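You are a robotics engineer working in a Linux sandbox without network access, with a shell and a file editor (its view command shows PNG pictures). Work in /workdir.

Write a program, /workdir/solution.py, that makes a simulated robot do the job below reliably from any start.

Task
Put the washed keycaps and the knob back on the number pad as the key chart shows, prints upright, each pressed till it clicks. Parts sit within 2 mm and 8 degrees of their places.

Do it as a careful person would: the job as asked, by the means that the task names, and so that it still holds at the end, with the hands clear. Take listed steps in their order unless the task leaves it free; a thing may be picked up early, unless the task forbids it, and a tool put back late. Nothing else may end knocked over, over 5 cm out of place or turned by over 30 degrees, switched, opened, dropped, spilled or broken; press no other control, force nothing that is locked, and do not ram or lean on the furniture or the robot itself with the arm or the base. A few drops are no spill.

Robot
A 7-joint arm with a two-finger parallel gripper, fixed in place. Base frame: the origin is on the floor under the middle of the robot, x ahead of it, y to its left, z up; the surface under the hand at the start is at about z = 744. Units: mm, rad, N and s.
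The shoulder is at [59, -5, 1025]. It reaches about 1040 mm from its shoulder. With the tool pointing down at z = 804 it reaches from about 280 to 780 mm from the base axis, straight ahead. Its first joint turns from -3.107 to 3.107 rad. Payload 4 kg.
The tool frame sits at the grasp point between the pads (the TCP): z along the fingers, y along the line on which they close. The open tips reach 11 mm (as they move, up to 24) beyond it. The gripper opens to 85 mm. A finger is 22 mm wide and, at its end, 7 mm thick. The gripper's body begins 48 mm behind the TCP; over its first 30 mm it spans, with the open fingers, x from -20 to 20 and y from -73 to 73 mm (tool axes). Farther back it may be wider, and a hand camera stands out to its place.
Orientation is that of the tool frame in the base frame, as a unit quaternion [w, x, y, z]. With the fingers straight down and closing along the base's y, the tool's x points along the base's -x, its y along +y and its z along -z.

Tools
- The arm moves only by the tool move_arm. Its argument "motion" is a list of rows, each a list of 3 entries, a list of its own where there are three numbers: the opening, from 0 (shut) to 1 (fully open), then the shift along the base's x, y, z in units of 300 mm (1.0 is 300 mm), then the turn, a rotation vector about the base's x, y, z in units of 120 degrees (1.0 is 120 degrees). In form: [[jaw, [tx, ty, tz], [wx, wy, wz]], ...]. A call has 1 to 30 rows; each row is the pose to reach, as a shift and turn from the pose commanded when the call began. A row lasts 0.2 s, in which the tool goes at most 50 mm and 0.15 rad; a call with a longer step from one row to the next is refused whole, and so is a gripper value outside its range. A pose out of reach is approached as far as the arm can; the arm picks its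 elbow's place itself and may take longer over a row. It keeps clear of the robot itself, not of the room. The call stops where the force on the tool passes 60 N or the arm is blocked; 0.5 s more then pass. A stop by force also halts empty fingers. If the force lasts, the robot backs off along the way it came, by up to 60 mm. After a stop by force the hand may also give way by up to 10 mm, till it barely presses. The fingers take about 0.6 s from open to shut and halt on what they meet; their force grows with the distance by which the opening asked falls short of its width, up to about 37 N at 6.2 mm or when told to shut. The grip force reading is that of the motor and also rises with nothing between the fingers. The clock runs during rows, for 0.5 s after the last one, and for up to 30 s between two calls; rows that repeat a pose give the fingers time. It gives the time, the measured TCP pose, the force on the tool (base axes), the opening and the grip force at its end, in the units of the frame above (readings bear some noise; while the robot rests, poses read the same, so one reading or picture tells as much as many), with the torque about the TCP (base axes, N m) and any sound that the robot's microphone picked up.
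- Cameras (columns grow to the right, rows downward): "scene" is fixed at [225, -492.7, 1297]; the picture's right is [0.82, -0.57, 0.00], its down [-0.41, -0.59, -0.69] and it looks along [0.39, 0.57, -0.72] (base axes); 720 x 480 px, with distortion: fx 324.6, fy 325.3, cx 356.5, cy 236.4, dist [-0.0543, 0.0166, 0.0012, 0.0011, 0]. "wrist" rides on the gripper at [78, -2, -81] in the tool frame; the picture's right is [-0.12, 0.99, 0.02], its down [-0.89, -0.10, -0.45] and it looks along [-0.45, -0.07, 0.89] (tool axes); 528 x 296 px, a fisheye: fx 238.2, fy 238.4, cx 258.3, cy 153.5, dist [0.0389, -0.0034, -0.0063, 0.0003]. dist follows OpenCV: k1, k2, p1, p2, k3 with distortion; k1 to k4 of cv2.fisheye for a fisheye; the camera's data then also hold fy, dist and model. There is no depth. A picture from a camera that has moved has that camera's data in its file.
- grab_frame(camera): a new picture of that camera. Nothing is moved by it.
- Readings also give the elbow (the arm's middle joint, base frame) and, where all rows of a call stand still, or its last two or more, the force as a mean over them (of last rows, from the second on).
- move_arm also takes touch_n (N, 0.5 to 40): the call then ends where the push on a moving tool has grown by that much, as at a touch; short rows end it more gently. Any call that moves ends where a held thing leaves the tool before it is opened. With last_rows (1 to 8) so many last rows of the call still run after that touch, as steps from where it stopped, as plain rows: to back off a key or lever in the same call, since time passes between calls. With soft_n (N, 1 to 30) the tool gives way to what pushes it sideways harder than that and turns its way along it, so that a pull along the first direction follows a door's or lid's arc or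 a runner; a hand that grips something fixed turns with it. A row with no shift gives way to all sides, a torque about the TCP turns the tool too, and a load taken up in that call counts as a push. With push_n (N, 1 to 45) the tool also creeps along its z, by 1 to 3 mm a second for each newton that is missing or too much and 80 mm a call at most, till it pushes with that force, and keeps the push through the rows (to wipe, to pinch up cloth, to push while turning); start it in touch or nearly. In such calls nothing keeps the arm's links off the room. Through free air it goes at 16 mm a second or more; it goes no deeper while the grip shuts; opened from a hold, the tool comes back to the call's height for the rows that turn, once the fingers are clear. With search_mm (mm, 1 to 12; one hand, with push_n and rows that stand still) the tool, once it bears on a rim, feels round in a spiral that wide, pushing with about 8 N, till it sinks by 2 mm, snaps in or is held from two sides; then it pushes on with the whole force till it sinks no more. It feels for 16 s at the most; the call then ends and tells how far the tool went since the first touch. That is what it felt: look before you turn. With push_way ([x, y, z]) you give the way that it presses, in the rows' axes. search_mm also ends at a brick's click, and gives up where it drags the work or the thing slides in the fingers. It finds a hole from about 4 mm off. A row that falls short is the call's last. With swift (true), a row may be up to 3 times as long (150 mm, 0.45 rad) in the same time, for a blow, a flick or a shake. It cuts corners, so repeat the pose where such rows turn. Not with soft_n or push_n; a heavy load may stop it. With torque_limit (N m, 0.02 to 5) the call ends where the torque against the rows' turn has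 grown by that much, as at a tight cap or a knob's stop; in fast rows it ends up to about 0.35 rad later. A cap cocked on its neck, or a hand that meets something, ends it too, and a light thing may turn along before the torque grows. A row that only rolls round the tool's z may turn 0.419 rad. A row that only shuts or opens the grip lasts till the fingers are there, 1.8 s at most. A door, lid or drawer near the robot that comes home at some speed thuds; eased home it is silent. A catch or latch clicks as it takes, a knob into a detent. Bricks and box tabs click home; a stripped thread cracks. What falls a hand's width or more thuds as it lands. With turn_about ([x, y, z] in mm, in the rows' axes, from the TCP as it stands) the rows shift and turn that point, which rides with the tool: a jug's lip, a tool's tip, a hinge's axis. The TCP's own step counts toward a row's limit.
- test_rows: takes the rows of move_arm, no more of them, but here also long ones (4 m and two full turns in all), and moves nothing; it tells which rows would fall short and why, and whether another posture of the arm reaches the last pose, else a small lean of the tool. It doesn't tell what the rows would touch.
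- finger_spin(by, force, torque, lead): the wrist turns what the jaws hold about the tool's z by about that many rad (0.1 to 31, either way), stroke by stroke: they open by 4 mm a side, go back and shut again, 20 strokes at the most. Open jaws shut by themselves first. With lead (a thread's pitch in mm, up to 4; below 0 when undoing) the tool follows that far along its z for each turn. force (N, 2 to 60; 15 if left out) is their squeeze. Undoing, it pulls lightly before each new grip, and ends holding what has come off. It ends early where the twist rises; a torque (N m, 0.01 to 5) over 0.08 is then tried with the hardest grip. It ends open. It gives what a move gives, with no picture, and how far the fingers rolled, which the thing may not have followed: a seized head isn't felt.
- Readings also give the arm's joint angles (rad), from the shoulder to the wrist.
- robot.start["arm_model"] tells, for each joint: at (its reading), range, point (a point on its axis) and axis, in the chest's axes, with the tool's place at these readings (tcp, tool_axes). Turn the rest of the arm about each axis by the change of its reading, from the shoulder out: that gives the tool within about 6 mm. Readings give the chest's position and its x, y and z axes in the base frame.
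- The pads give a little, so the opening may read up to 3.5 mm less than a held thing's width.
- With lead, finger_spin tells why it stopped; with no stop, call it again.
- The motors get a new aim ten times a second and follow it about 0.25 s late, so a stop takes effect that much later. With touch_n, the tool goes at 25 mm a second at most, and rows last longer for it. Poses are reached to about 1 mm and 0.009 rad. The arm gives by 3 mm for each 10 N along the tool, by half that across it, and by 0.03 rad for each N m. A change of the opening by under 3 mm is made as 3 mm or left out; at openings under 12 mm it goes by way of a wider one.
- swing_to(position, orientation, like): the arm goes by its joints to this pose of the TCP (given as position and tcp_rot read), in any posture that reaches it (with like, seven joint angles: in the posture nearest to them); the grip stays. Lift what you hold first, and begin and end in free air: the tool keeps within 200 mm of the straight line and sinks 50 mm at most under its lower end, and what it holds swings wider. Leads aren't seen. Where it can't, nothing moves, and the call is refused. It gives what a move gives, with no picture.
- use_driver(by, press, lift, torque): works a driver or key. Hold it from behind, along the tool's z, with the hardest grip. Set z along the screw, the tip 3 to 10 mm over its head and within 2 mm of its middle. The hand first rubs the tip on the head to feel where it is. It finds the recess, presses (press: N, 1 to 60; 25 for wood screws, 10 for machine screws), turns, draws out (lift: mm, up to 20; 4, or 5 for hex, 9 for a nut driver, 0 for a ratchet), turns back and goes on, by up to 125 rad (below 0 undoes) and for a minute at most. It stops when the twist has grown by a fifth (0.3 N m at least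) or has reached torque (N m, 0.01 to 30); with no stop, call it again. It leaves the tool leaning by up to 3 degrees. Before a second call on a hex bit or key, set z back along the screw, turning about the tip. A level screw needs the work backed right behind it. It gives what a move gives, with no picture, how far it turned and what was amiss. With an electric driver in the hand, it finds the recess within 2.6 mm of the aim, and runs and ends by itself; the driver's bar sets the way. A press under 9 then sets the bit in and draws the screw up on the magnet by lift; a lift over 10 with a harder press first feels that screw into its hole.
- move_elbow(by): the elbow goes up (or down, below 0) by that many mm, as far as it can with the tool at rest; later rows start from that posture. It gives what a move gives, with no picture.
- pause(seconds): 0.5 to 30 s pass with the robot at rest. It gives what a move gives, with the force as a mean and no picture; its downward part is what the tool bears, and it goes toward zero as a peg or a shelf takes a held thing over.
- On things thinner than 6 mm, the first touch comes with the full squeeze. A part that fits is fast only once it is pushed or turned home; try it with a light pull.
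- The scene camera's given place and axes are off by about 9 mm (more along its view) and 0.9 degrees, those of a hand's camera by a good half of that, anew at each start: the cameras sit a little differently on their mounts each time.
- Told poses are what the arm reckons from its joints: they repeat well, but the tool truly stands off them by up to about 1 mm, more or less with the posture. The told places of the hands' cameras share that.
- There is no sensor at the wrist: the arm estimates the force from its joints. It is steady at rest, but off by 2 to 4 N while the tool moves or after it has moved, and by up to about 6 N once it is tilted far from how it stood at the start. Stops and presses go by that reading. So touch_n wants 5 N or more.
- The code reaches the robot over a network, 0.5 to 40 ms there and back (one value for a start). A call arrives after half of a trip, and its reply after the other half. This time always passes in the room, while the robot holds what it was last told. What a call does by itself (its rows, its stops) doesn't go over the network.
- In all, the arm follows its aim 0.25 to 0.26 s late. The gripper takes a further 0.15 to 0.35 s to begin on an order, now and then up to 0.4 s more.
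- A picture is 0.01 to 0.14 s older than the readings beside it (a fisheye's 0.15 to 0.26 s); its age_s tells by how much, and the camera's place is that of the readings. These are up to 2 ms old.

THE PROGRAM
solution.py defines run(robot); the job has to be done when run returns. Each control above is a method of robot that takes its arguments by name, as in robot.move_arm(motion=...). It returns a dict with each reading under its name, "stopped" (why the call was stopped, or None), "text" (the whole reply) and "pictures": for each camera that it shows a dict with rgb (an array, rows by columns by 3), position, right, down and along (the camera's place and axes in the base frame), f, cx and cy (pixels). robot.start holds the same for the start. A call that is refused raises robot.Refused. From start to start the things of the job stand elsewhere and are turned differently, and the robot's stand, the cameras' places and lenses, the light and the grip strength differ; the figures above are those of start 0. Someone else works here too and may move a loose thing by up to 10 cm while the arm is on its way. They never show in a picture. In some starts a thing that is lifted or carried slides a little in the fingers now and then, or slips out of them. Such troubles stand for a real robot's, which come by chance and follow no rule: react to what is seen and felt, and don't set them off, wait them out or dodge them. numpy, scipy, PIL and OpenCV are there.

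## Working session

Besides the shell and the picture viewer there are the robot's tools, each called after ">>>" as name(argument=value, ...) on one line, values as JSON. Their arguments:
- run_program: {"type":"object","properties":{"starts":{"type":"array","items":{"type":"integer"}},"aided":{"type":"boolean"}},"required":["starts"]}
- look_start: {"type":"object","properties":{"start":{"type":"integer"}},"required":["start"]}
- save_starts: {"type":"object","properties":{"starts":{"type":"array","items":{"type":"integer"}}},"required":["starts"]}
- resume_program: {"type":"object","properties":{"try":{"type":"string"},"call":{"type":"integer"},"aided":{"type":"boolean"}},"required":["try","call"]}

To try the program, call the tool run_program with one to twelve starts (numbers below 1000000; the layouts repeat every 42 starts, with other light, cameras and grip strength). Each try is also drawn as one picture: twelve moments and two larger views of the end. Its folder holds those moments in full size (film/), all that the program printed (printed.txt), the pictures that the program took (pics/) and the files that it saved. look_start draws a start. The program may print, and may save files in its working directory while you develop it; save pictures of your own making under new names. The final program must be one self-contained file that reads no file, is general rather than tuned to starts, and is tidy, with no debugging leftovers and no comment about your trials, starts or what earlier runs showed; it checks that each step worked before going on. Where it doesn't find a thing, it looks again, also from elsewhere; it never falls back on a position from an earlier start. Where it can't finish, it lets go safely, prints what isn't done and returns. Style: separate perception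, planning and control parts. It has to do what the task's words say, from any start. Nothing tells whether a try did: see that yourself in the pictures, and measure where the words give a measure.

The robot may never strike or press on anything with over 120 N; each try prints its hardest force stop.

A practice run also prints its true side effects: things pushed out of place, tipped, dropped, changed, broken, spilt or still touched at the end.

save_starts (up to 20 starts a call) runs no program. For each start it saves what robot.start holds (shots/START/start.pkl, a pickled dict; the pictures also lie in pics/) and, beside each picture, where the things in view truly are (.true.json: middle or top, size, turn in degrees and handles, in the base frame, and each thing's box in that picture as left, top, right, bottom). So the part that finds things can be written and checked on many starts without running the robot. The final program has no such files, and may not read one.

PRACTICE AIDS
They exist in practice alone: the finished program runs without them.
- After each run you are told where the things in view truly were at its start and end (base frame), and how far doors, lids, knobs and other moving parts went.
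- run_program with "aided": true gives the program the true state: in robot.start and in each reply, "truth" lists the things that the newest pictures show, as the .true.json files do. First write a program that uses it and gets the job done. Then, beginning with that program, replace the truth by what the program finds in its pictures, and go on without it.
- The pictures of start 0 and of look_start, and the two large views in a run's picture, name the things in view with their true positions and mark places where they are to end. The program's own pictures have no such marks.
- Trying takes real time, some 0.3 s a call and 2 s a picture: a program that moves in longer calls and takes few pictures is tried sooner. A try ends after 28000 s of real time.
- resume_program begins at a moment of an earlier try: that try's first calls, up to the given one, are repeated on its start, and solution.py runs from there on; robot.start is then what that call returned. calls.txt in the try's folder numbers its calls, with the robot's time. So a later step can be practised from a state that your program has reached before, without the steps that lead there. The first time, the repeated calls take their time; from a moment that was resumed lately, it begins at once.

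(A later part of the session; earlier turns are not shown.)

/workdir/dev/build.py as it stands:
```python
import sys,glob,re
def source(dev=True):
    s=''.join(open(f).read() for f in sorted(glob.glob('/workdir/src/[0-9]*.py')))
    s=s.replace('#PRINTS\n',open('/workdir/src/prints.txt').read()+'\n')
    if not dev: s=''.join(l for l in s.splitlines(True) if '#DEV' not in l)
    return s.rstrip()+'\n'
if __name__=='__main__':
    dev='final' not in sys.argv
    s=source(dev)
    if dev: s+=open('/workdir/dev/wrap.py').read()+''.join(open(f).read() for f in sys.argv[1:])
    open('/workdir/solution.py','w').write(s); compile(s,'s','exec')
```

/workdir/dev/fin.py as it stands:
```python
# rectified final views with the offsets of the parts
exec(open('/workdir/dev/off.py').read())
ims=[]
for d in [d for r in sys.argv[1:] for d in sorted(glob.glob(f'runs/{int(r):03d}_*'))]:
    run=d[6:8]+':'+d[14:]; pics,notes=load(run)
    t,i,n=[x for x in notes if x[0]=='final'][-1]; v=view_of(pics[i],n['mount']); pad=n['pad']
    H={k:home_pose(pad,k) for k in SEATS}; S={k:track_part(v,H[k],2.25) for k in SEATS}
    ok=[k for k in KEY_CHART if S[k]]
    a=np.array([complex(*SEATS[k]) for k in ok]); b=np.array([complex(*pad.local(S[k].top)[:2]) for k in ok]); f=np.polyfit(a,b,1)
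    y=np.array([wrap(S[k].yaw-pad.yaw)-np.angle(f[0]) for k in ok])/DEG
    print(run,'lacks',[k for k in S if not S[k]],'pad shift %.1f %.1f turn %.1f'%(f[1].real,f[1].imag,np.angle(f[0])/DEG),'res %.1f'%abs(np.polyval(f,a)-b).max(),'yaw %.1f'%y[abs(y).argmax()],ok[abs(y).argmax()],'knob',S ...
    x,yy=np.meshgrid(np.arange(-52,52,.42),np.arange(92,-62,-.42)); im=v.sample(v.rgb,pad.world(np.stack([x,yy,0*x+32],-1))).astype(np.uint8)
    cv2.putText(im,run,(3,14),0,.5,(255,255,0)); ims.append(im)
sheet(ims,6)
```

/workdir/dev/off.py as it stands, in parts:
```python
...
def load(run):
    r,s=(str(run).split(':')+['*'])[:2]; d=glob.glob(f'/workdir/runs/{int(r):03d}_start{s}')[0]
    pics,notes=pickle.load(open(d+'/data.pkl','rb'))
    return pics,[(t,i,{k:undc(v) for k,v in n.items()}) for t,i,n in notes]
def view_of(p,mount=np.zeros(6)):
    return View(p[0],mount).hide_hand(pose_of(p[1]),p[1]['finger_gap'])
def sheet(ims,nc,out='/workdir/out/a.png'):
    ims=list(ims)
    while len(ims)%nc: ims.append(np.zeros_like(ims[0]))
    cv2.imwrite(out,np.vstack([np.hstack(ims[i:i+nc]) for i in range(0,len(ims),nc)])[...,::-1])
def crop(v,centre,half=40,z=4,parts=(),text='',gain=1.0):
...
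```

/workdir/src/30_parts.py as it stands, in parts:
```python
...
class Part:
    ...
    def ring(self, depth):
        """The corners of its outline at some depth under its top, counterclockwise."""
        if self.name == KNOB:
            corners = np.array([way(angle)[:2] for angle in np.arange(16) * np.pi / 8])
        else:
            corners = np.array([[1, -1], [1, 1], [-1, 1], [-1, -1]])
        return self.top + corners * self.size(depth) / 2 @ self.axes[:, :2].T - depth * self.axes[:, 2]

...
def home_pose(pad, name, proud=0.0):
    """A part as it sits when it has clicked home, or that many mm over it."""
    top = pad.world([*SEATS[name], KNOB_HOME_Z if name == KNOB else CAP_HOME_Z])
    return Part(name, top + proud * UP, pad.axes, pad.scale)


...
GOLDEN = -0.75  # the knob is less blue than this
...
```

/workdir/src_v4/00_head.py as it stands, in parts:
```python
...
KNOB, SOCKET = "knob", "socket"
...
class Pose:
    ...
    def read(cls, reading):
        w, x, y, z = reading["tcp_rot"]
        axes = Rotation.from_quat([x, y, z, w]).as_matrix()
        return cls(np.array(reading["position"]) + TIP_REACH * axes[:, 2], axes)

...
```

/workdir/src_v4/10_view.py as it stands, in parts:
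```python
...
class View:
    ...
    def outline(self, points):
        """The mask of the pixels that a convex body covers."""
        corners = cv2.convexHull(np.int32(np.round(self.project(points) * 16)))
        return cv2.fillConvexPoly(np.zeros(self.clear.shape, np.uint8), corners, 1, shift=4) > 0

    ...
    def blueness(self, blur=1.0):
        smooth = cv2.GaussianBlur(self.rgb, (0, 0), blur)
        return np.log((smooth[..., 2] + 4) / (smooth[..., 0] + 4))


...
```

>>> run_program(starts=[24,27,30,33], aided=true)

```text
start 24: the program ran to its end; ended at 842 s after 504 calls; force stops 0; side effects: none; picture: runs/015_start24/film.png
truly, at the start (base frame, mm): keycap middle [669.0, -203.0, 748.0], turned -18.0 degrees; keycap middle [690.0, 131.0, 748.0], turned 37.0 degrees; keycap middle [682.0, 221.0, 748.0], turned 15.0 degrees; keycap middle [763.0, 141.0, 748.0], turned -126.0 degrees; long keycap middle [639.0, -99.0, 748.0], turned 51.0 degrees; long keycap middle [789.0, -92.0, 748.0], turned 112.0 degrees; wide keycap middle [734.0, -114.0, 748.0], turned 10.0 degrees; keycap middle [703.0, 178.0, 748.0], turned 6.0 degrees; keycap middle [621.0, 229.0, 748.0], turned -109.0 degrees; keycap middle [774.0, 194.0, 748.0], turned -89.0 degrees; keycap middle [748.0, -163.0, 748.0], turned -61.0 degrees; keycap middle [671.0, -126.0, 748.0], turned -170.0 degrees; keycap middle [737.0, -59.0, 748.0], turned 129.0 degrees; keycap middle [809.0, -157.0, 748.0], turned 9.0 degrees; keycap middle [656.0, 121.0, 748.0], turned 80.0 degrees; keycap middle [800.0, -125.0, 748.0], turned 66.0 degrees
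truly, at the end (base frame, mm): keycap middle [740.0, 50.0, 768.0], turned -86.0 degrees; keycap middle [741.0, 32.0, 768.0], turned -85.0 degrees; keycap middle [743.0, 14.0, 768.0], turned -85.0 degrees; keycap middle [744.0, -4.0, 768.0], turned -85.0 degrees; long keycap middle [717.0, -6.0, 768.0], turned -85.0 degrees; long keycap middle [681.0, -10.0, 768.0], turned -85.0 degrees; wide keycap middle [668.0, 35.0, 768.0], turned -86.0 degrees; keycap middle [671.0, 8.0, 768.0], turned -85.0 degrees; keycap middle [686.0, 45.0, 768.0], turned -85.0 degrees; keycap middle [687.0, 27.0, 768.0], turned -86.0 degrees; keycap middle [689.0, 9.0, 768.0], turned -86.0 degrees; keycap middle [704.0, 47.0, 768.0], turned -86.0 degrees; keycap middle [705.0, 29.0, 768.0], turned -85.0 degrees; keycap middle [707.0, 11.0, 768.0], turned -86.0 degrees; keycap middle [722.0, 48.0, 768.0], turned -85.0 degrees; keycap middle [723.0, 30.0, 768.0], turned -86.0 degrees
All keycaps and the knob have clicked home.
{'SQUARE': 16, 'MISS': 3, 'NOGRIP': 1}

start 27: the program ran to its end; ended at 676 s after 434 calls; force stops 0; side effects: none; picture: runs/015_start27/film.png
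truly, at the start (base frame, mm): keycap middle [480.0, -521.0, 747.0], turned -13.0 degrees; keycap middle [75.0, -687.0, 747.0], turned 43.0 degrees; keycap middle [505.0, -597.0, 747.0], turned 97.0 degrees; keycap middle [190.0, -578.0, 747.0], turned 138.0 degrees; long keycap middle [162.0, -517.0, 747.0], turned -70.0 degrees; long keycap middle [117.0, -586.0, 747.0], turned 138.0 degrees; wide keycap middle [187.0, -657.0, 747.0], turned -121.0 degrees; keycap middle [432.0, -627.0, 747.0], turned 57.0 degrees; keycap middle [417.0, -568.0, 747.0], turned -36.0 degrees; keycap middle [95.0, -531.0, 747.0], turned -39.0 degrees; keycap middle [533.0, -439.0, 747.0], turned 57.0 degrees; keycap middle [377.0, -495.0, 747.0], turned -53.0 degrees; keycap middle [355.0, -568.0, 747.0], turned -6.0 degrees; keycap middle [58.0, -533.0, 747.0], turned 85.0 degrees; keycap middle [405.0, -475.0, 747.0], turned -128.0 degrees; keycap middle [65.0, -635.0, 747.0], turned 178.0 degrees
truly, at the end (base frame, mm): keycap middle [310.0, -596.0, 767.0], turned -170.0 degrees; keycap middle [292.0, -600.0, 767.0], turned -169.0 degrees; keycap middle [274.0, -603.0, 767.0], turned -169.0 degrees; keycap middle [256.0, -607.0, 767.0], turned -167.0 degrees; long keycap middle [251.0, -580.0, 767.0], turned -169.0 degrees; long keycap middle [243.0, -544.0, 767.0], turned -169.0 degrees; wide keycap middle [287.0, -526.0, 767.0], turned -169.0 degrees; keycap middle [260.0, -531.0, 767.0], turned -168.0 degrees; keycap middle [299.0, -542.0, 767.0], turned -170.0 degrees; keycap middle [281.0, -546.0, 767.0], turned -168.0 degrees; keycap middle [263.0, -549.0, 767.0], turned -169.0 degrees; keycap middle [303.0, -560.0, 767.0], turned -169.0 degrees; keycap middle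 [285.0, -564.0, 767.0], turned -169.0 degrees; keycap middle [267.0, -567.0, 767.0], turned -169.0 degrees; keycap middle [307.0, -578.0, 767.0], turned -168.0 degrees; keycap middle [289.0, -582.0, 767.0], turned -169.0 degrees
All keycaps and the knob have clicked home.
{'SQUARE': 16}

start 30: the program ran to its end; ended at 742 s after 454 calls; force stops 0; side effects: none; picture: runs/015_start30/film.png
truly, at the start (base frame, mm): keycap middle [619.0, -97.0, 745.0], turned -157.0 degrees; keycap middle [780.0, -134.0, 745.0], turned 14.0 degrees; keycap middle [727.0, -45.0, 745.0], turned -18.0 degrees; keycap middle [601.0, 221.0, 745.0], turned -67.0 degrees; long keycap middle [742.0, 6.0, 745.0], turned 22.0 degrees; long keycap middle [615.0, -34.0, 745.0], turned 121.0 degrees; wide keycap middle [687.0, -90.0, 745.0], turned 165.0 degrees; keycap middle [558.0, 127.0, 745.0], turned -10.0 degrees; keycap middle [606.0, 269.0, 745.0], turned 103.0 degrees; keycap middle [546.0, 178.0, 745.0], turned -35.0 degrees; keycap middle [630.0, -127.0, 745.0], turned 55.0 degrees; keycap middle [530.0, 289.0, 745.0], turned -95.0 degrees; keycap middle [613.0, 166.0, 745.0], turned 37.0 degrees; keycap middle [686.0, 178.0, 745.0], turned 36.0 degrees; keycap middle [689.0, -153.0, 745.0], turned 4.0 degrees; keycap middle [684.0, 223.0, 745.0], turned 30.0 degrees
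truly, at the end (base frame, mm): keycap middle [663.0, 94.0, 765.0], turned -78.0 degrees; keycap middle [666.0, 77.0, 765.0], turned -79.0 degrees; keycap middle [669.0, 59.0, 765.0], turned -79.0 degrees; keycap middle [673.0, 42.0, 765.0], turned -79.0 degrees; long keycap middle [647.0, 37.0, 765.0], turned -79.0 degrees; long keycap middle [612.0, 30.0, 765.0], turned -78.0 degrees; wide keycap middle [595.0, 72.0, 765.0], turned -79.0 degrees; keycap middle [600.0, 46.0, 765.0], turned -79.0 degrees; keycap middle [610.0, 84.0, 765.0], turned -80.0 degrees; keycap middle [614.0, 67.0, 765.0], turned -79.0 degrees; keycap middle [617.0, 49.0, 765.0], turned -79.0 degrees; keycap middle [628.0, 88.0, 765.0], turned -79.0 degrees; keycap middle [631.0, 70.0, 765.0], turned -79.0 degrees; keycap middle [635.0, 53.0, 765.0], turned -79.0 degrees; keycap middle [645.0, 91.0, 765.0], turned -79.0 degrees; keycap middle [649.0, 74.0, 765.0], turned -79.0 degrees
All keycaps and the knob have clicked home.
{'SQUARE': 15}

start 33: the program ran to its end; ended at 655 s after 432 calls; force stops 0; side effects: none; picture: runs/015_start33/film.png
truly, at the start (base frame, mm): keycap middle [657.0, -235.0, 755.0], turned 145.0 degrees; keycap middle [559.0, 4.0, 755.0], turned -51.0 degrees; keycap middle [568.0, 157.0, 755.0], turned 28.0 degrees; keycap middle [606.0, -192.0, 755.0], turned -159.0 degrees; long keycap middle [591.0, -239.0, 755.0], turned -71.0 degrees; long keycap middle [675.0, -166.0, 755.0], turned -159.0 degrees; wide keycap middle [507.0, -171.0, 755.0], turned -172.0 degrees; keycap middle [569.0, 67.0, 755.0], turned 50.0 degrees; keycap middle [630.0, 126.0, 755.0], turned 145.0 degrees; keycap middle [688.0, 20.0, 755.0],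 turned -81.0 degrees; keycap middle [718.0, 78.0, 755.0], turned 126.0 degrees; keycap middle [604.0, -279.0, 755.0], turned 85.0 degrees; keycap middle [528.0, -235.0, 755.0], turned -39.0 degrees; keycap middle [521.0, -282.0, 755.0], turned 172.0 degrees; keycap middle [617.0, 83.0, 755.0], turned 21.0 degrees; keycap middle [640.0, 23.0, 755.0], turned -22.0 degrees
truly, at the end (base frame, mm): keycap middle [643.0, -53.0, 775.0], turned -97.0 degrees; keycap middle [640.0, -72.0, 775.0], turned -98.0 degrees; keycap middle [638.0, -90.0, 775.0], turned -96.0 degrees; keycap middle [636.0, -108.0, 775.0], turned -99.0 degrees; long keycap middle [609.0, -104.0, 775.0], turned -97.0 degrees; long keycap middle [573.0, -100.0, 775.0], turned -97.0 degrees; wide keycap middle [569.0, -53.0, 775.0], turned -97.0 degrees; keycap middle [566.0, -81.0, 775.0], turned -97.0 degrees; keycap middle [588.0, -47.0, 775.0], turned -99.0 degrees; keycap middle [586.0, -65.0, 775.0], turned -95.0 degrees; keycap middle [584.0, -83.0, 775.0], turned -97.0 degrees; keycap middle [607.0, -49.0, 775.0], turned -99.0 degrees; keycap middle [604.0, -67.0, 775.0], turned -96.0 degrees; keycap middle [602.0, -85.0, 775.0], turned -98.0 degrees; keycap middle [625.0, -51.0, 775.0], turned -96.0 degrees; keycap middle [622.0, -69.0, 775.0], turned -98.0 degrees
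All keycaps and the knob have clicked home.
{'SQUARE': 12, 'STOPPED': 1}
```

```bash
cd /workdir && export OMP_NUM_THREADS=1; python3 dev/fin.py 15; grep -h -A1 "SQUARE" runs/015_start33/log.txt | grep -v '^--' | cut -c1-120 | head -30; grep -B6 -A6 -E "MISS|NOGRIP|STOPPED" runs/015_start{24,33}/log.txt | cut -d/ -f2- | cut -c1-190 | head -70
```

```text
15:24 lacks [] pad shift -0.0 -0.3 turn 0.3 res 0.1 yaw -1.1 8 knob -0.6j
15:27 lacks [] pad shift -0.3 0.0 turn -0.1 res 0.1 yaw -2.0 1 knob (-0.4-0.2j)
15:30 lacks [] pad shift -0.1 -0.2 turn 0.0 res 0.1 yaw 1.5 9 knob (2.7-0.2j)
15:33 lacks [] pad shift -0.3 0.4 turn 0.2 res 0.1 yaw 2.0 2 knob (2.2-0.4j)
[55 81s p20] SQUARE - -4.1
[60 88s p20]   press - -0.1 22.0 [ 1.3 -0.2 20.6] after -1.2
[73 110s p22] SQUARE + 3.3
[77 115s p22]   press + -0.2 14.0 [ 1.6 -0.3 13.8] after -1.3
[90 139s p24] SQUARE Enter -3.5
[95 147s p24]   press Enter -0.2 22.0 [ 1.3 -0.5 22.5] after -1.2
[110 169s p26] SQUARE x 4.8
[114 175s p26]   press x 0.0 14.0 [ 2.5 -0.6 12.4] after -1.4
[129 196s p28] SQUARE / -4.1
[134 204s p28]   press / -0.2 22.0 [ 1.1 -1.  21.3] after -1.3
[168 258s p32] SQUARE 6 -3.7
[172 264s p32]   press 6 -0.4 14.0 [-0.  -0.2 14.6] after -1.2
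[186 286s p34] SQUARE 5 5.2
[190 291s p34]   press 5 -0.1 14.0 [ 2.4  0.1 14.6] after -1.4
[205 316s p36] SQUARE 4 -4.5
[209 322s p36]   press 4 -0.3 14.0 [ 1.  -0.4 14.5] after -1.3
[223 344s p38] SQUARE . 3.1
[227 350s p38]   press . -0.5 14.0 [ 0.4  0.1 13.7] after -1.2
[240 371s p40] SQUARE 0 -3.3
[245 378s p40]   press 0 -0.1 22.0 [ 3.2 -0.4 21.9] after -1.3
[295 453s p46] SQUARE 8 -3.6
[300 460s p46]   press 8 -0.3 22.0 [ 1.2  0.4 23.8] after -1.0
[403 609s p58] SQUARE 3 -4.4
[408 616s p58]   press 3 -0.1 22.0 [ 0.2 -1.  23.2] after -1.3
015_start24/log.txt-[76 128s p22]   set + m0.02 i2.78 T[-0.5  0.2  0. ] -0 0 [-0.1  0.4] 3.1
015_start24/log.txt-[77 130s p22] SQUARE + 3.1
015_start24/log.txt-[82 138s p22]   press + -0.1 29.0 [ 3.3  0.6 28.6] after -1.3
015_start24/log.txt-[85 143s p23] inspect Enter Enter m0.04 i1.19 T[-0.7 -0.2 -0.2] -0 0 moved [-0.1 -0.1 -0. ] 0 lead 0.85  
015_start24/log.txt-[86 147s p23]   take [ 0.5  0.  -7.3] lean 6 roll 30 0.7 [-0.127, 1.232, 0.103, 0.552, -0.157, 1.274, 0.569]
015_start24/log.txt-[88 149s p23]   gap 16.4 16.7 16.8
015_start24/log.txt:[89 154s p23] MISS [ 0.2 -0.2  1.9] [-2.1  0.6  4.1] [-0.239, 1.045, -0.155, 1.031, 0.038, 1.096, 1.792]
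015_start24/log.txt-[90 155s p23]   lower 1 [ 2.1 -0.7  9.8] [-5.1  1.  16.2] 16.7
015_start24/log.txt-[100 172s p26] resting Enter m0.67 i0.00 T[ 6.1  8.2 -0.2] -39 0 180 [100.4 -30.2  11. ]
015_start24/log.txt-[100 172s p26] inspect Enter Enter m0.00 i0.00 T[-0.5 -4.2 -8.2] -4 28 moved [-1.  -1.4  0. ] -3 lead 1.0 vague 
015_start24/log.txt-[101 182s p26]   take [ 0.   0.  -9.5] lean 0 roll -81 0.89 [0.122, 1.047, 0.576, 1.096, -0.55, 1.138, -1.093]
015_start24/log.txt-[103 185s p26]   gap 16.7 17.2 29.0
015_start24/log.txt-[105 190s p26]   lower 1 [ 0.6 -0.2  0. ] [0.3 0.9 3.8] 17.2
--
015_start24/log.txt-[171 307s p33]   lower 1 [-0.4  1.   1.3] [-1.  -0.6  4.9] 16.1
015_start24/log.txt-[176 312s p34]   set Num m0.05 i1.94 T[-1.2 -0.3  0. ] 0 0 [-0.5 -0.3] 2.8
015_start24/log.txt-[177 313s p34] SQUARE Num 2.8
015_start24/log.txt-[181 320s p34]   press Num -0.3 22.0 [ 2.6 -0.3 22.8] after -1.4
015_start24/log.txt-[184 324s p35] inspect 6 6 m0.03 i2.92 T[-0.4  0.4 -0.2] -0 0 moved [ 0.1 -0.1 -0. ] 0 lead 2.09  
015_start24/log.txt-[185 328s p35]   take [ 1.1  0.  -7.3] lean 12 roll 23 0.7 [-0.197, 1.222, 0.185, 0.595, -0.279, 1.147, 0.489]
015_start24/log.txt:[186 329s p35] MISS [ 0.5 -0.   1.8] [0.4 0.6 4.3] [-0.197, 1.246, 0.18, 0.602, -0.281, 1.117, 0.494]
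015_start24/log.txt:[186 329s p35] NOGRIP 6 [ 0.5 -0.   1.8]
015_start24/log.txt-[189 333s p36] inspect 6 6 m0.02 i3.03 T[-0.2  0.3 -0.2] -0 0 moved [ 0.2 -0.1  0. ] 0 lead 2.19  
015_start24/log.txt-[190 336s p36]   take [ 1.1  0.  -7.3] lean 12 roll 23 0.7 [-0.192, 1.225, 0.201, 0.592, -0.293, 1.15, 0.494]
015_start24/log.txt-[192 339s p36]   gap 16.7 16.7 16.9
015_start24/log.txt-[194 344s p36]   lower 1 [ 0.6 -0.2  0.1] [-0.1 -0.   3.3] 16.7
015_start24/log.txt-[199 349s p37] inspect 6 6 m0.03 i2.97 T[-0.3  0.  -0.2] 0 0 moved [ 0.2 -0.3  0. ] 0 lead 2.14  
015_start24/log.txt-[200 352s p37]   take [ 3.   0.  -6.3] lean 0 roll 20 0.61 [-0.19, 1.105, 0.25, 0.852, -0.236, 1.204, 0.469]
--
015_start24/log.txt-[272 475s p44]   askew 3.5
015_start24/log.txt-[273 477s p44]   lower 1 [ 0.5  0.2 -0.5] [-1.1 -1.2  1.9] 15.6
015_start24/log.txt-[277 481s p45]   set . m0.02 i2.82 T[-1.  0.  0.] -0 0 [-0.1 -0.2] 3.2
015_start24/log.txt-[278 483s p45] SQUARE . 3.2
015_start24/log.txt-[283 491s p45]   press . -0.1 29.0 [ 0.9 -1.1 29.5] after -1.3
015_start24/log.txt-[285 494s p45]   elbow [0.29, 0.99, 0.602, 1.176, -0.546, 1.134, -1.169] [0.162, 0.948, 0.319, 1.164, -0.29, 1.075, -1.325]
015_start24/log.txt:[286 497s p45] MISS [-0.7 -0.5 -1.5] [0.3 0.1 0.5] [-0.255, 0.915, -0.094, 1.197, 0.084, 1.035, 0.328]
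015_start24/log.txt-[287 497s p46] inspect 0 0 m0.02 i2.72 T[-1.   0.5 -0.2] 0 0 moved [ 0.2  0.  -0. ] 0 lead 1.01  
015_start24/log.txt-[288 500s p46]   take [ 0.   0.  -6.3] lean 0 roll 20 0.62 [-0.194, 1.15, -0.079, 0.738, 0.075, 1.255, 0.312]
015_start24/log.txt-[290 502s p46]   gap 15.9 15.6 18.6
015_start24/log.txt-[291 507s p46]   askew -3.5
015_start24/log.txt-[292 509s p46]   lower 1 [0.2 0.1 0.1] [0.1 0.  3.6] 15.6
015_start24/log.txt-[297 514s p47]   set 0 m0.02 i3.14 T[-0.7  0.3  0. ] 0 0 [-0.6  0.1] -3.6
--
015_start33/log.txt-[251 386s p41]   gap 16.3 16.8 24.8
015_start33/log.txt-[253 393s p41]   lower 1 [0.3 0.3 0.1] [0.8 0.8 3.1] 16.8
015_start33/log.txt-[258 398s p42] inspect 7 7 m0.03 i3.15 T[ 0.8 -0.3 -0. ] -0 0 moved [0.1 0.3 0. ] 0 lead 1.0  
015_start33/log.txt-[259 399s p42]   take [ 0.   0.  -2.4] lean 0 roll -2 0.26 [-0.045, 0.773, 0.082, 1.424, -0.07, 0.949, 0.017]
015_start33/log.txt-[261 402s p42]   gap 14.8 13.9 15.0
015_start33/log.txt-[262 404s p42]   askew 5
015_start33/log.txt:[263 406s p42] STOPPED stopped in row 6: the held thing left the tool; the commanded pose is now the measured one [] [-0.063, 0.846, 0.058, 1.367, -0.052, 0.93, 0.093]
015_start33/log.txt-[263 406s p42]   lower 1 [-0.2  0.1  0.3] [0.9 1.  3.9] 8.9
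015_start33/log.txt-[267 411s p43]   set 7 m0.02 i3.18 T[ 0.7 -0.4  0.7] 0 0 [-0.2  0.5] 1.5
015_start33/log.txt-[272 419s p43]   press 7 -0.3 22.0 [ 1.6  0.3 22.2] after -1.3
015_start33/log.txt-[275 422s p44] inspect 8 8 m0.03 i2.57 T[ 0.6 -0.6  0.3] 1 0 moved [ 0.4 -0.1  0. ] 0 lead 1.48  
015_start33/log.txt-[276 424s p44]   take [ 0.   0.  -7.4] lean 0 roll 66 0.7 [-0.091, 0.904, -0.246, 1.306, 0.236, 0.96, 0.998]
015_start33/log.txt-[278 427s p44]   gap 16.3 16.8 24.3
```

```bash
cd /workdir && export OMP_NUM_THREADS=1; head -42 runs/015_start24/log.txt | cut -c1-200; cat dev/off.py; cat dev/t11.py
```

```text
[3 9s p0] rough Pad(origin=array([701. ,  21.3, 744. ]), yaw=-1.493120206496384, scale=np.float64(0.968687931393244)) [-0.009, 0.927, -0.017, 0.899, 0.014, 1.316, 1.599]
[23 34s p10] calib 11 [705.4  20.1 742.4] -85.43 0.9492 [4.1 0.9 7.1] [ 0.3 -0.1 -0. ] res 0.99 0.26
[37 54s p17] survey 18 lacks [] vague [] unsure [('knob', 0.35, 1.0)]
[40 63s p17] touch 0.14997120951500165 [ 0.8 -0.4  4.9]
[40 63s p17] calib 11 [705.4  20.1 742.6] -85.43 0.9491 [4.1 1.  7. ] [ 0.3 -0.1 -0. ] res 0.99 0.27
[43 68s p18]   elbow [0.396, 1.112, 0.812, 0.841, -0.721, 1.405, -1.311] [0.271, 1.049, 0.405, 0.831, -0.361, 1.316, -1.459]
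[45 70s p19] inspect - - m0.02 i2.41 T[-1.  -0.3 -0.2] -0 0 moved [ 0.3  0.2 -0. ] 0 lead 2.22  
[46 73s p19]   take [ 0.   0.  -6.3] lean 0 roll -48 0.61 [0.239, 1.286, 0.234, 0.421, -0.223, 1.445, -0.777]
[48 75s p19]   gap 15.9 15.6 18.5
[49 79s p19]   askew -5
[50 81s p19]   lower 1 [ 0.4  0.4 -0.3] [1.1 0.  0.8] 15.6
[54 87s p20]   set - m0.02 i2.96 T[-0.1  0.2  0. ] -1 0 [0.2 0.2] -5.1
[55 89s p20] SQUARE - -5.1
[61 99s p20]   press - -0.3 29.0 [ 1.5 -0.1 29.6] after -1.5
[65 108s p21] inspect + + m0.02 i2.30 T[ 0.1  0.4 -0.2] 1 0 moved [ 0.3  0.2 -0. ] 0 lead 2.25  
[66 110s p21]   take [ 0.   0.  -6.3] lean 0 roll 151 0.62 [-0.363, 0.948, -0.382, 1.279, 0.375, 0.983, 2.384]
[68 113s p21]   gap 15.9 16.1 19.2
[70 120s p21]   askew 3.5
[71 121s p21]   lower 1 [ 0.4  0.1 -0.1] [-0.1  0.2  3.7] 16.1
[76 128s p22]   set + m0.02 i2.78 T[-0.5  0.2  0. ] -0 0 [-0.1  0.4] 3.1
[77 130s p22] SQUARE + 3.1
[82 138s p22]   press + -0.1 29.0 [ 3.3  0.6 28.6] after -1.3
[85 143s p23] inspect Enter Enter m0.04 i1.19 T[-0.7 -0.2 -0.2] -0 0 moved [-0.1 -0.1 -0. ] 0 lead 0.85  
[86 147s p23]   take [ 0.5  0.  -7.3] lean 6 roll 30 0.7 [-0.127, 1.232, 0.103, 0.552, -0.157, 1.274, 0.569]
[88 149s p23]   gap 16.4 16.7 16.8
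[89 154s p23] MISS [ 0.2 -0.2  1.9] [-2.1  0.6  4.1] [-0.239, 1.045, -0.155, 1.031, 0.038, 1.096, 1.792]
[90 155s p23]   lower 1 [ 2.1 -0.7  9.8] [-5.1  1.  16.2] 16.7
[100 172s p26] resting Enter m0.67 i0.00 T[ 6.1  8.2 -0.2] -39 0 180 [100.4 -30.2  11. ]
[100 172s p26] inspect Enter Enter m0.00 i0.00 T[-0.5 -4.2 -8.2] -4 28 moved [-1.  -1.4  0. ] -3 lead 1.0 vague 
[101 182s p26]   take [ 0.   0.  -9.5] lean 0 roll -81 0.89 [0.122, 1.047, 0.576, 1.096, -0.55, 1.138, -1.093]
[103 185s p26]   gap 16.7 17.2 29.0
[105 190s p26]   lower 1 [ 0.6 -0.2  0. ] [0.3 0.9 3.8] 17.2
[110 196s p27] inspect Enter Enter m0.04 i1.20 T[-0.9  0.5 -0.2] -1 0 moved [2.6 4.2 0. ] -3 lead 0.74  
[111 202s p27]   take [ 0.   0.  -6.3] lean 0 roll -82 0.62 [0.141, 1.058, 0.606, 1.075, -0.571, 1.162, -1.11]
[113 204s p27]   gap 15.9 16.1 17.6
[114 209s p27]   askew -3.5
[115 211s p27]   lower 1 [ 0.6 -0.  -0.2] [-0.2  0.8  3. ] 16.1
[119 217s p28]   set Enter m0.05 i1.44 T[-0.2 -0.3  0. ] 0 0 [ 0.2 -0.2] -3.5
[120 219s p28] SQUARE Enter -3.5
[124 226s p28]   press Enter -0.4 22.0 [ 1.6  0.6 22.2] after -1.6
[127 230s p29] inspect x x m0.03 i2.72 T[-0.2 -0.5 -0.2] -1 0 moved [-0.2  0.3 -0. ] 0 lead 1.87  
[128 232s p29]   take [ 3.   0.  -6.3] lean 0 roll -5 0.61 [0.438, 1.073, 0.262, 0.927, -0.25, 1.168, 0.04]
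import pickle,json,os,time,sys,glob
sys.path.insert(0,'/workdir/dev')
import build
exec(build.source())
np.set_printoptions(suppress=True,precision=2,linewidth=200)
def log(*a): print(*a)
def note(*a,**k): pass
def pose_of(l):
    q=l['tcp_rot'];R=Rotation.from_quat([*q[1:],q[0]]).as_matrix(); return Pose(np.array(l['position'])+TIP_REACH*R[:,2],R)
def undc(v):
    if isinstance(v,tuple) and len(v)==3 and isinstance(v[0],str) and v[0]=='DC':
        import dataclasses
        c=globals()[v[1]]; f={x.name for x in dataclasses.fields(c)}
        return c(**{k:x for k,x in v[2].items() if k in f})
    return v
def load(run):
    r,s=(str(run).split(':')+['*'])[:2]; d=glob.glob(f'/workdir/runs/{int(r):03d}_start{s}')[0]
    pics,notes=pickle.load(open(d+'/data.pkl','rb'))
    return pics,[(t,i,{k:undc(v) for k,v in n.items()}) for t,i,n in notes]
def view_of(p,mount=np.zeros(6)):
    return View(p[0],mount).hide_hand(pose_of(p[1]),p[1]['finger_gap'])
def sheet(ims,nc,out='/workdir/out/a.png'):
    ims=list(ims)
    while len(ims)%nc: ims.append(np.zeros_like(ims[0]))
    cv2.imwrite(out,np.vstack([np.hstack(ims[i:i+nc]) for i in range(0,len(ims),nc)])[...,::-1])
def crop(v,centre,half=40,z=4,parts=(),text='',gain=1.0):
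    c=np.round(v.project(centre)).astype(int)
    big=cv2.copyMakeBorder(v.rgb,200,200,200,200,cv2.BORDER_CONSTANT)
    c=np.clip(c,-100,[600,400])
    im=big[c[1]+200-half:c[1]+200+half,c[0]+200-half:c[0]+200+half]
    im=cv2.resize(np.clip(im*gain,0,255).astype(np.uint8),None,fx=z,fy=z,interpolation=cv2.INTER_CUBIC)
    for p,col in parts:
        if p is None: continue
        for d in (0,p.height):
            q=np.int32(np.round(((v.project(p.ring(d))-c+half+.5)*z-.5)*16)); cv2.polylines(im,[q],True,col,1,cv2.LINE_AA,4)
    cv2.putText(im,text,(3,13),0,.45,(255,255,0))
    return im
exec(open('/workdir/dev/off.py').read())
ims=[]
for a in sys.argv[3:]:
    run,idx=a.split('=');pics,notes=load(run)
    for i in map(int,idx.split(',')):
        im=cv2.resize(pics[i][0]['rgb'],None,fx=float(sys.argv[1]),fy=float(sys.argv[1]),interpolation=cv2.INTER_CUBIC); cv2.putText(im,f'{run} {i}',(3,15),0,.6,(255,0,255),2); ims.append(im)
sheet(ims,int(sys.argv[2]))
```

View /workdir/out/a.png

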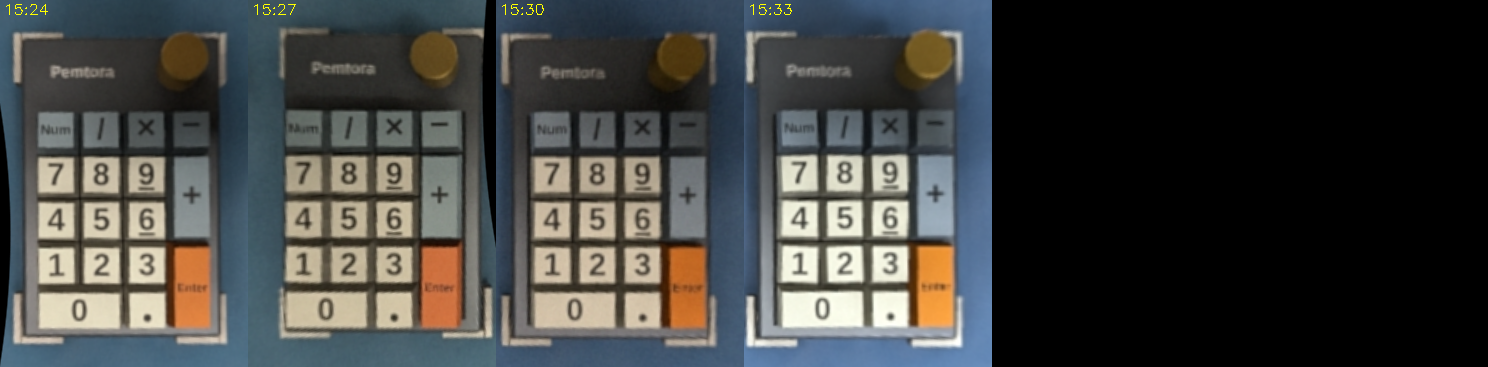

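```bash
cd /workdir && export OMP_NUM_THREADS=1; for s in 24 27 30 33; do tail -32 runs/015_start$s/log.txt | grep -E -A6 "inspect knob" | cut -c1-150; grep "set knob" runs/015_start$s/log.txt; done; cat > dev/t22.py <<'E'
exec(open('/workdir/dev/off.py').read())
ims=[]
for run in sys.argv[1:]:
    pics,notes=load(run)
    ns=[x for x in notes if x[0] in('final','set')]
    for t,i,n in ns[-3:]:
        v=view_of(pics[i],n['mount']); pad=n['pad']; h=home_pose(pad,KNOB,1.3 if t=='set' else 0)
        ims.append(crop(v,h.middle,30,6,[(h,(0,255,0))],run+' '+t,1.3))
sheet(ims,3)
E
python3 dev/t22.py 15:24 15:30 15:33
```

```text
[483 806s p67] inspect knob knob m0.10 i0.00 moved [-0.1 -0.2 -0. ] 3 lead 1.0  
[484 809s p67]   take [ 1.   0.  -9.7] lean 8 roll 26 0.7 [0.25, 1.314, -0.37, 0.407, 0.307, 1.318, 0.384]
[486 811s p67]   gap 18.7 18.7 19.5
[487 815s p67]   askew 3.5
[489 818s p67]   lower 3 [ 0.5  0.  -0.6] [-0.2 -0.8  4.2] 18.7
[494 825s p68]   set knob m0.18 i0.00 [-0.3  1.6] -2.1
[498 833s p68]   press knob -0.3 14.0 [ 3.5  1.2 12.8] after -1.4
[494 825s p68]   set knob m0.18 i0.00 [-0.3  1.6] -2.1
[501 836s p69]   set knob m0.21 i0.00 [-0.8  0.3] -12.6
[413 642s p59] inspect knob knob m0.04 i0.00 moved [-0.2 -0.7  0. ] -14 lead 1.0  
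[414 644s p59]   take [ 0.   0.  -9.9] lean 0 roll -33 0.7 [-1.023, 1.196, 0.239, 0.642, -0.232, 1.321, -0.49]
[416 647s p59]   gap 18.9 19.2 29.8
[417 650s p59]   askew 3.5
[419 654s p59]   lower 3 [ 0.2  0.2 -0.8] [-1.1 -0.1  2. ] 19.2
[424 660s p60]   set knob m0.14 i0.00 [ 0.1 -0. ] -1.3
[428 668s p60]   press knob -0.1 14.0 [-1.  -2.6 11.4] after -1.4
[424 660s p60]   set knob m0.14 i0.00 [ 0.1 -0. ] -1.3
[431 670s p61]   set knob m0.12 i0.00 [0.5 0.3] 1.8
[433 705s p62] inspect knob knob m0.04 i0.00 moved [ 0.1 -0.3  0. ] 1 lead 1.0  
[434 708s p62]   take [ 0.   0.  -9.6] lean 0 roll 23 0.7 [0.33, 1.093, -0.162, 0.887, 0.154, 1.175, 0.325]
[436 711s p62]   gap 18.2 18.0 18.0
[437 714s p62]   askew 3.5
[439 718s p62]   lower 3 [-0.  -0.1 -0.7] [-0.1  0.3  2.5] 18.0
[444 724s p63]   set knob m0.39 i0.00 [-0.6 -1.7] 3.0
[448 733s p63]   press knob -0.1 29.0 [ 1.4  1.6 27.6] after -1.1
[444 724s p63]   set knob m0.39 i0.00 [-0.6 -1.7] 3.0
[451 736s p64]   set knob m0.48 i0.00 [-0.3  0. ] -0.8
[411 621s p59] inspect knob knob m0.03 i0.00 moved [ 0.3 -0.3  0. ] 7 lead 1.0  
[412 623s p59]   take [ 0.   0.  -9.9] lean 0 roll -6 0.7 [0.18, 1.068, -0.016, 0.895, 0.014, 1.182, -0.108]
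[414 625s p59]   gap 18.8 19.2 24.2
[415 629s p59]   askew 3.5
[416 631s p59]   lower 1 [0.3 0.1 0.3] [ 0.6 -0.2  4. ] 19.2
[421 638s p60]   set knob m0.37 i0.00 [-0.6 -0.4] -2.0
[426 647s p60]   press knob -0.0 22.0 [ 2.3 -0.5 22.4] after -1.4
[421 638s p60]   set knob m0.37 i0.00 [-0.6 -0.4] -2.0
[429 649s p61]   set knob m0.41 i0.00 [ 0.  -1.7] 2.4
```

View /workdir/out/a.png

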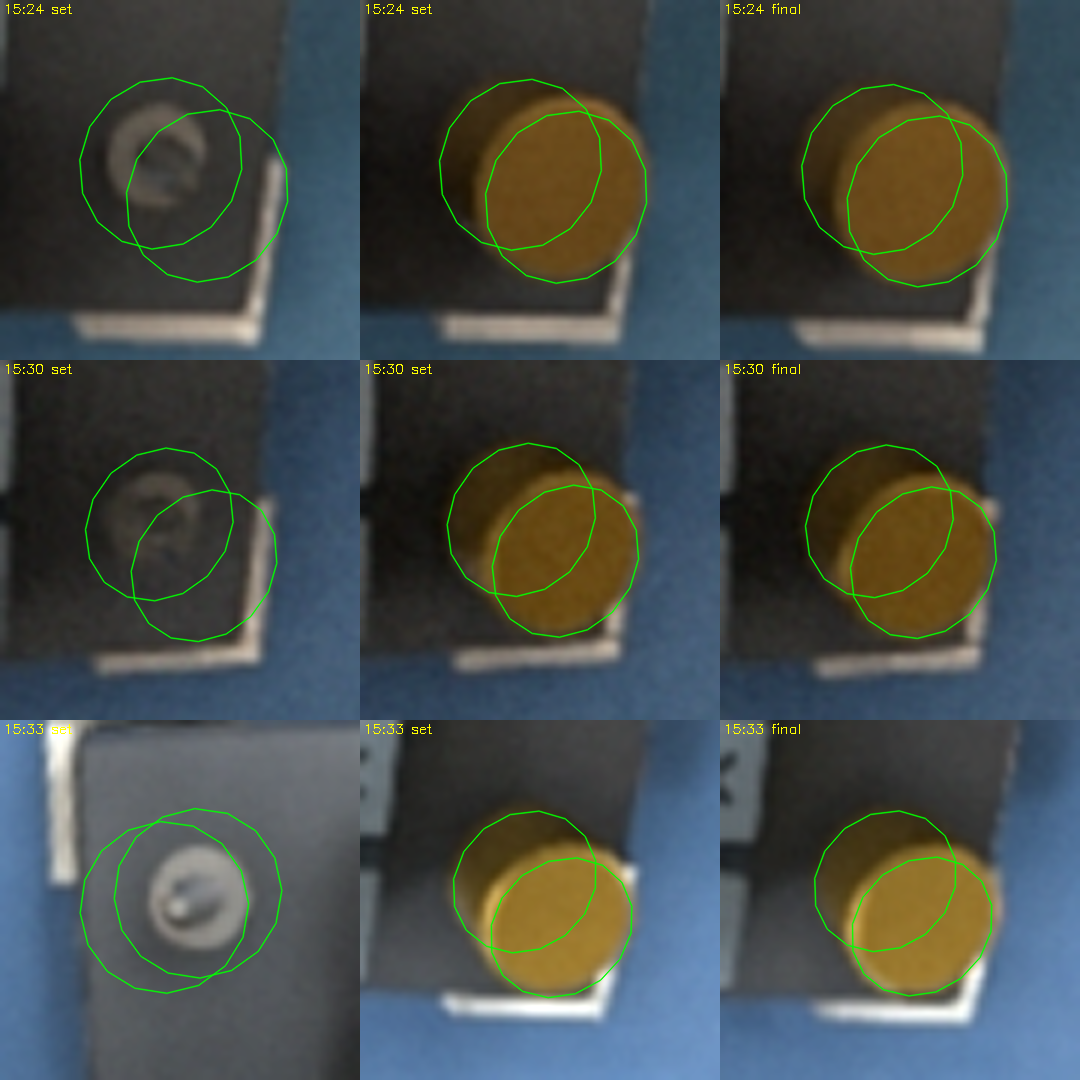

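```bash
cd /workdir && export OMP_NUM_THREADS=1; cat > dev/t23.py <<'E'
exec(open('/workdir/dev/off.py').read())
yes=[];no=[]
for d in sorted(glob.glob('runs/01[1-5]_*')):
    run=d[6:8]+':'+d[14:]
    try: pics,notes=load(run)
    except Exception as e: continue
    for t,i,n in [x for x in notes if x[0] in('final','set')][-4:]:
        v=view_of(pics[i],n['mount']); pad=n['pad']; h=home_pose(pad,KNOB,1.3 if t=='set' else 0)
        m=v.outline(h.ring(0)); s=(v.blueness()[m]<GOLDEN).mean()
        (yes if (t=='final' and KNOB in n['seated']) or (t=='set' and n['rough'].name==KNOB) else no).append((round(float(s),2),run,i,round(float(v.clear[m].mean()),2)))
print(sorted(yes)[:12],len(yes)); print(sorted(no)[-8:],len(no))
E
python3 dev/t23.py; python3 dev/t11.py 1.3 2 15:24=23,24,14,15
```

```text
[(0.0, '13:10', 191, 1.0), (0.0, '13:11', 121, 1.0), (0.0, '13:3', 299, 1.0), (0.0, '13:4', 162, 1.0), (0.0, '13:7', 129, 1.0), (0.0, '13:9', 293, 1.0), (0.79, '14:103', 60, 1.0), (0.8, '11:2', 126, 1.0), (0.81, '14:101', 60, 1.0), (0.81, '14:101', 61, 1.0), (0.81, '15:33', 60, 1.0), (0.82, '14:103', 61, 1.0)] 78
[(0.0, '12:18', 105, 1.0), (0.0, '12:2', 95, 1.0), (0.0, '12:2', 102, 1.0), (0.0, '12:6', 95, 1.0), (0.0, '12:8', 120, 1.0), (0.0, '13:10', 189, 1.0), (0.0, '13:11', 103, 1.0), (0.91, '12:2', 107, 1.0)] 66/workdir/dev/t23.py:9: RuntimeWarning: Mean of empty slice.
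  m=v.outline(h.ring(0)); s=(v.blueness()[m]<GOLDEN).mean()
numpy/_core/_methods.py:144: RuntimeWarning: invalid value encountered in scalar divide
  ret = ret.dtype.type(ret / rcount)
/workdir/dev/t23.py:10: RuntimeWarning: Mean of empty slice.
  (yes if (t=='final' and KNOB in n['seated']) or (t=='set' and n['rough'].name==KNOB) else no).append((round(float(s),2),run,i,round(float(v.clear[m].mean()),2)))
```

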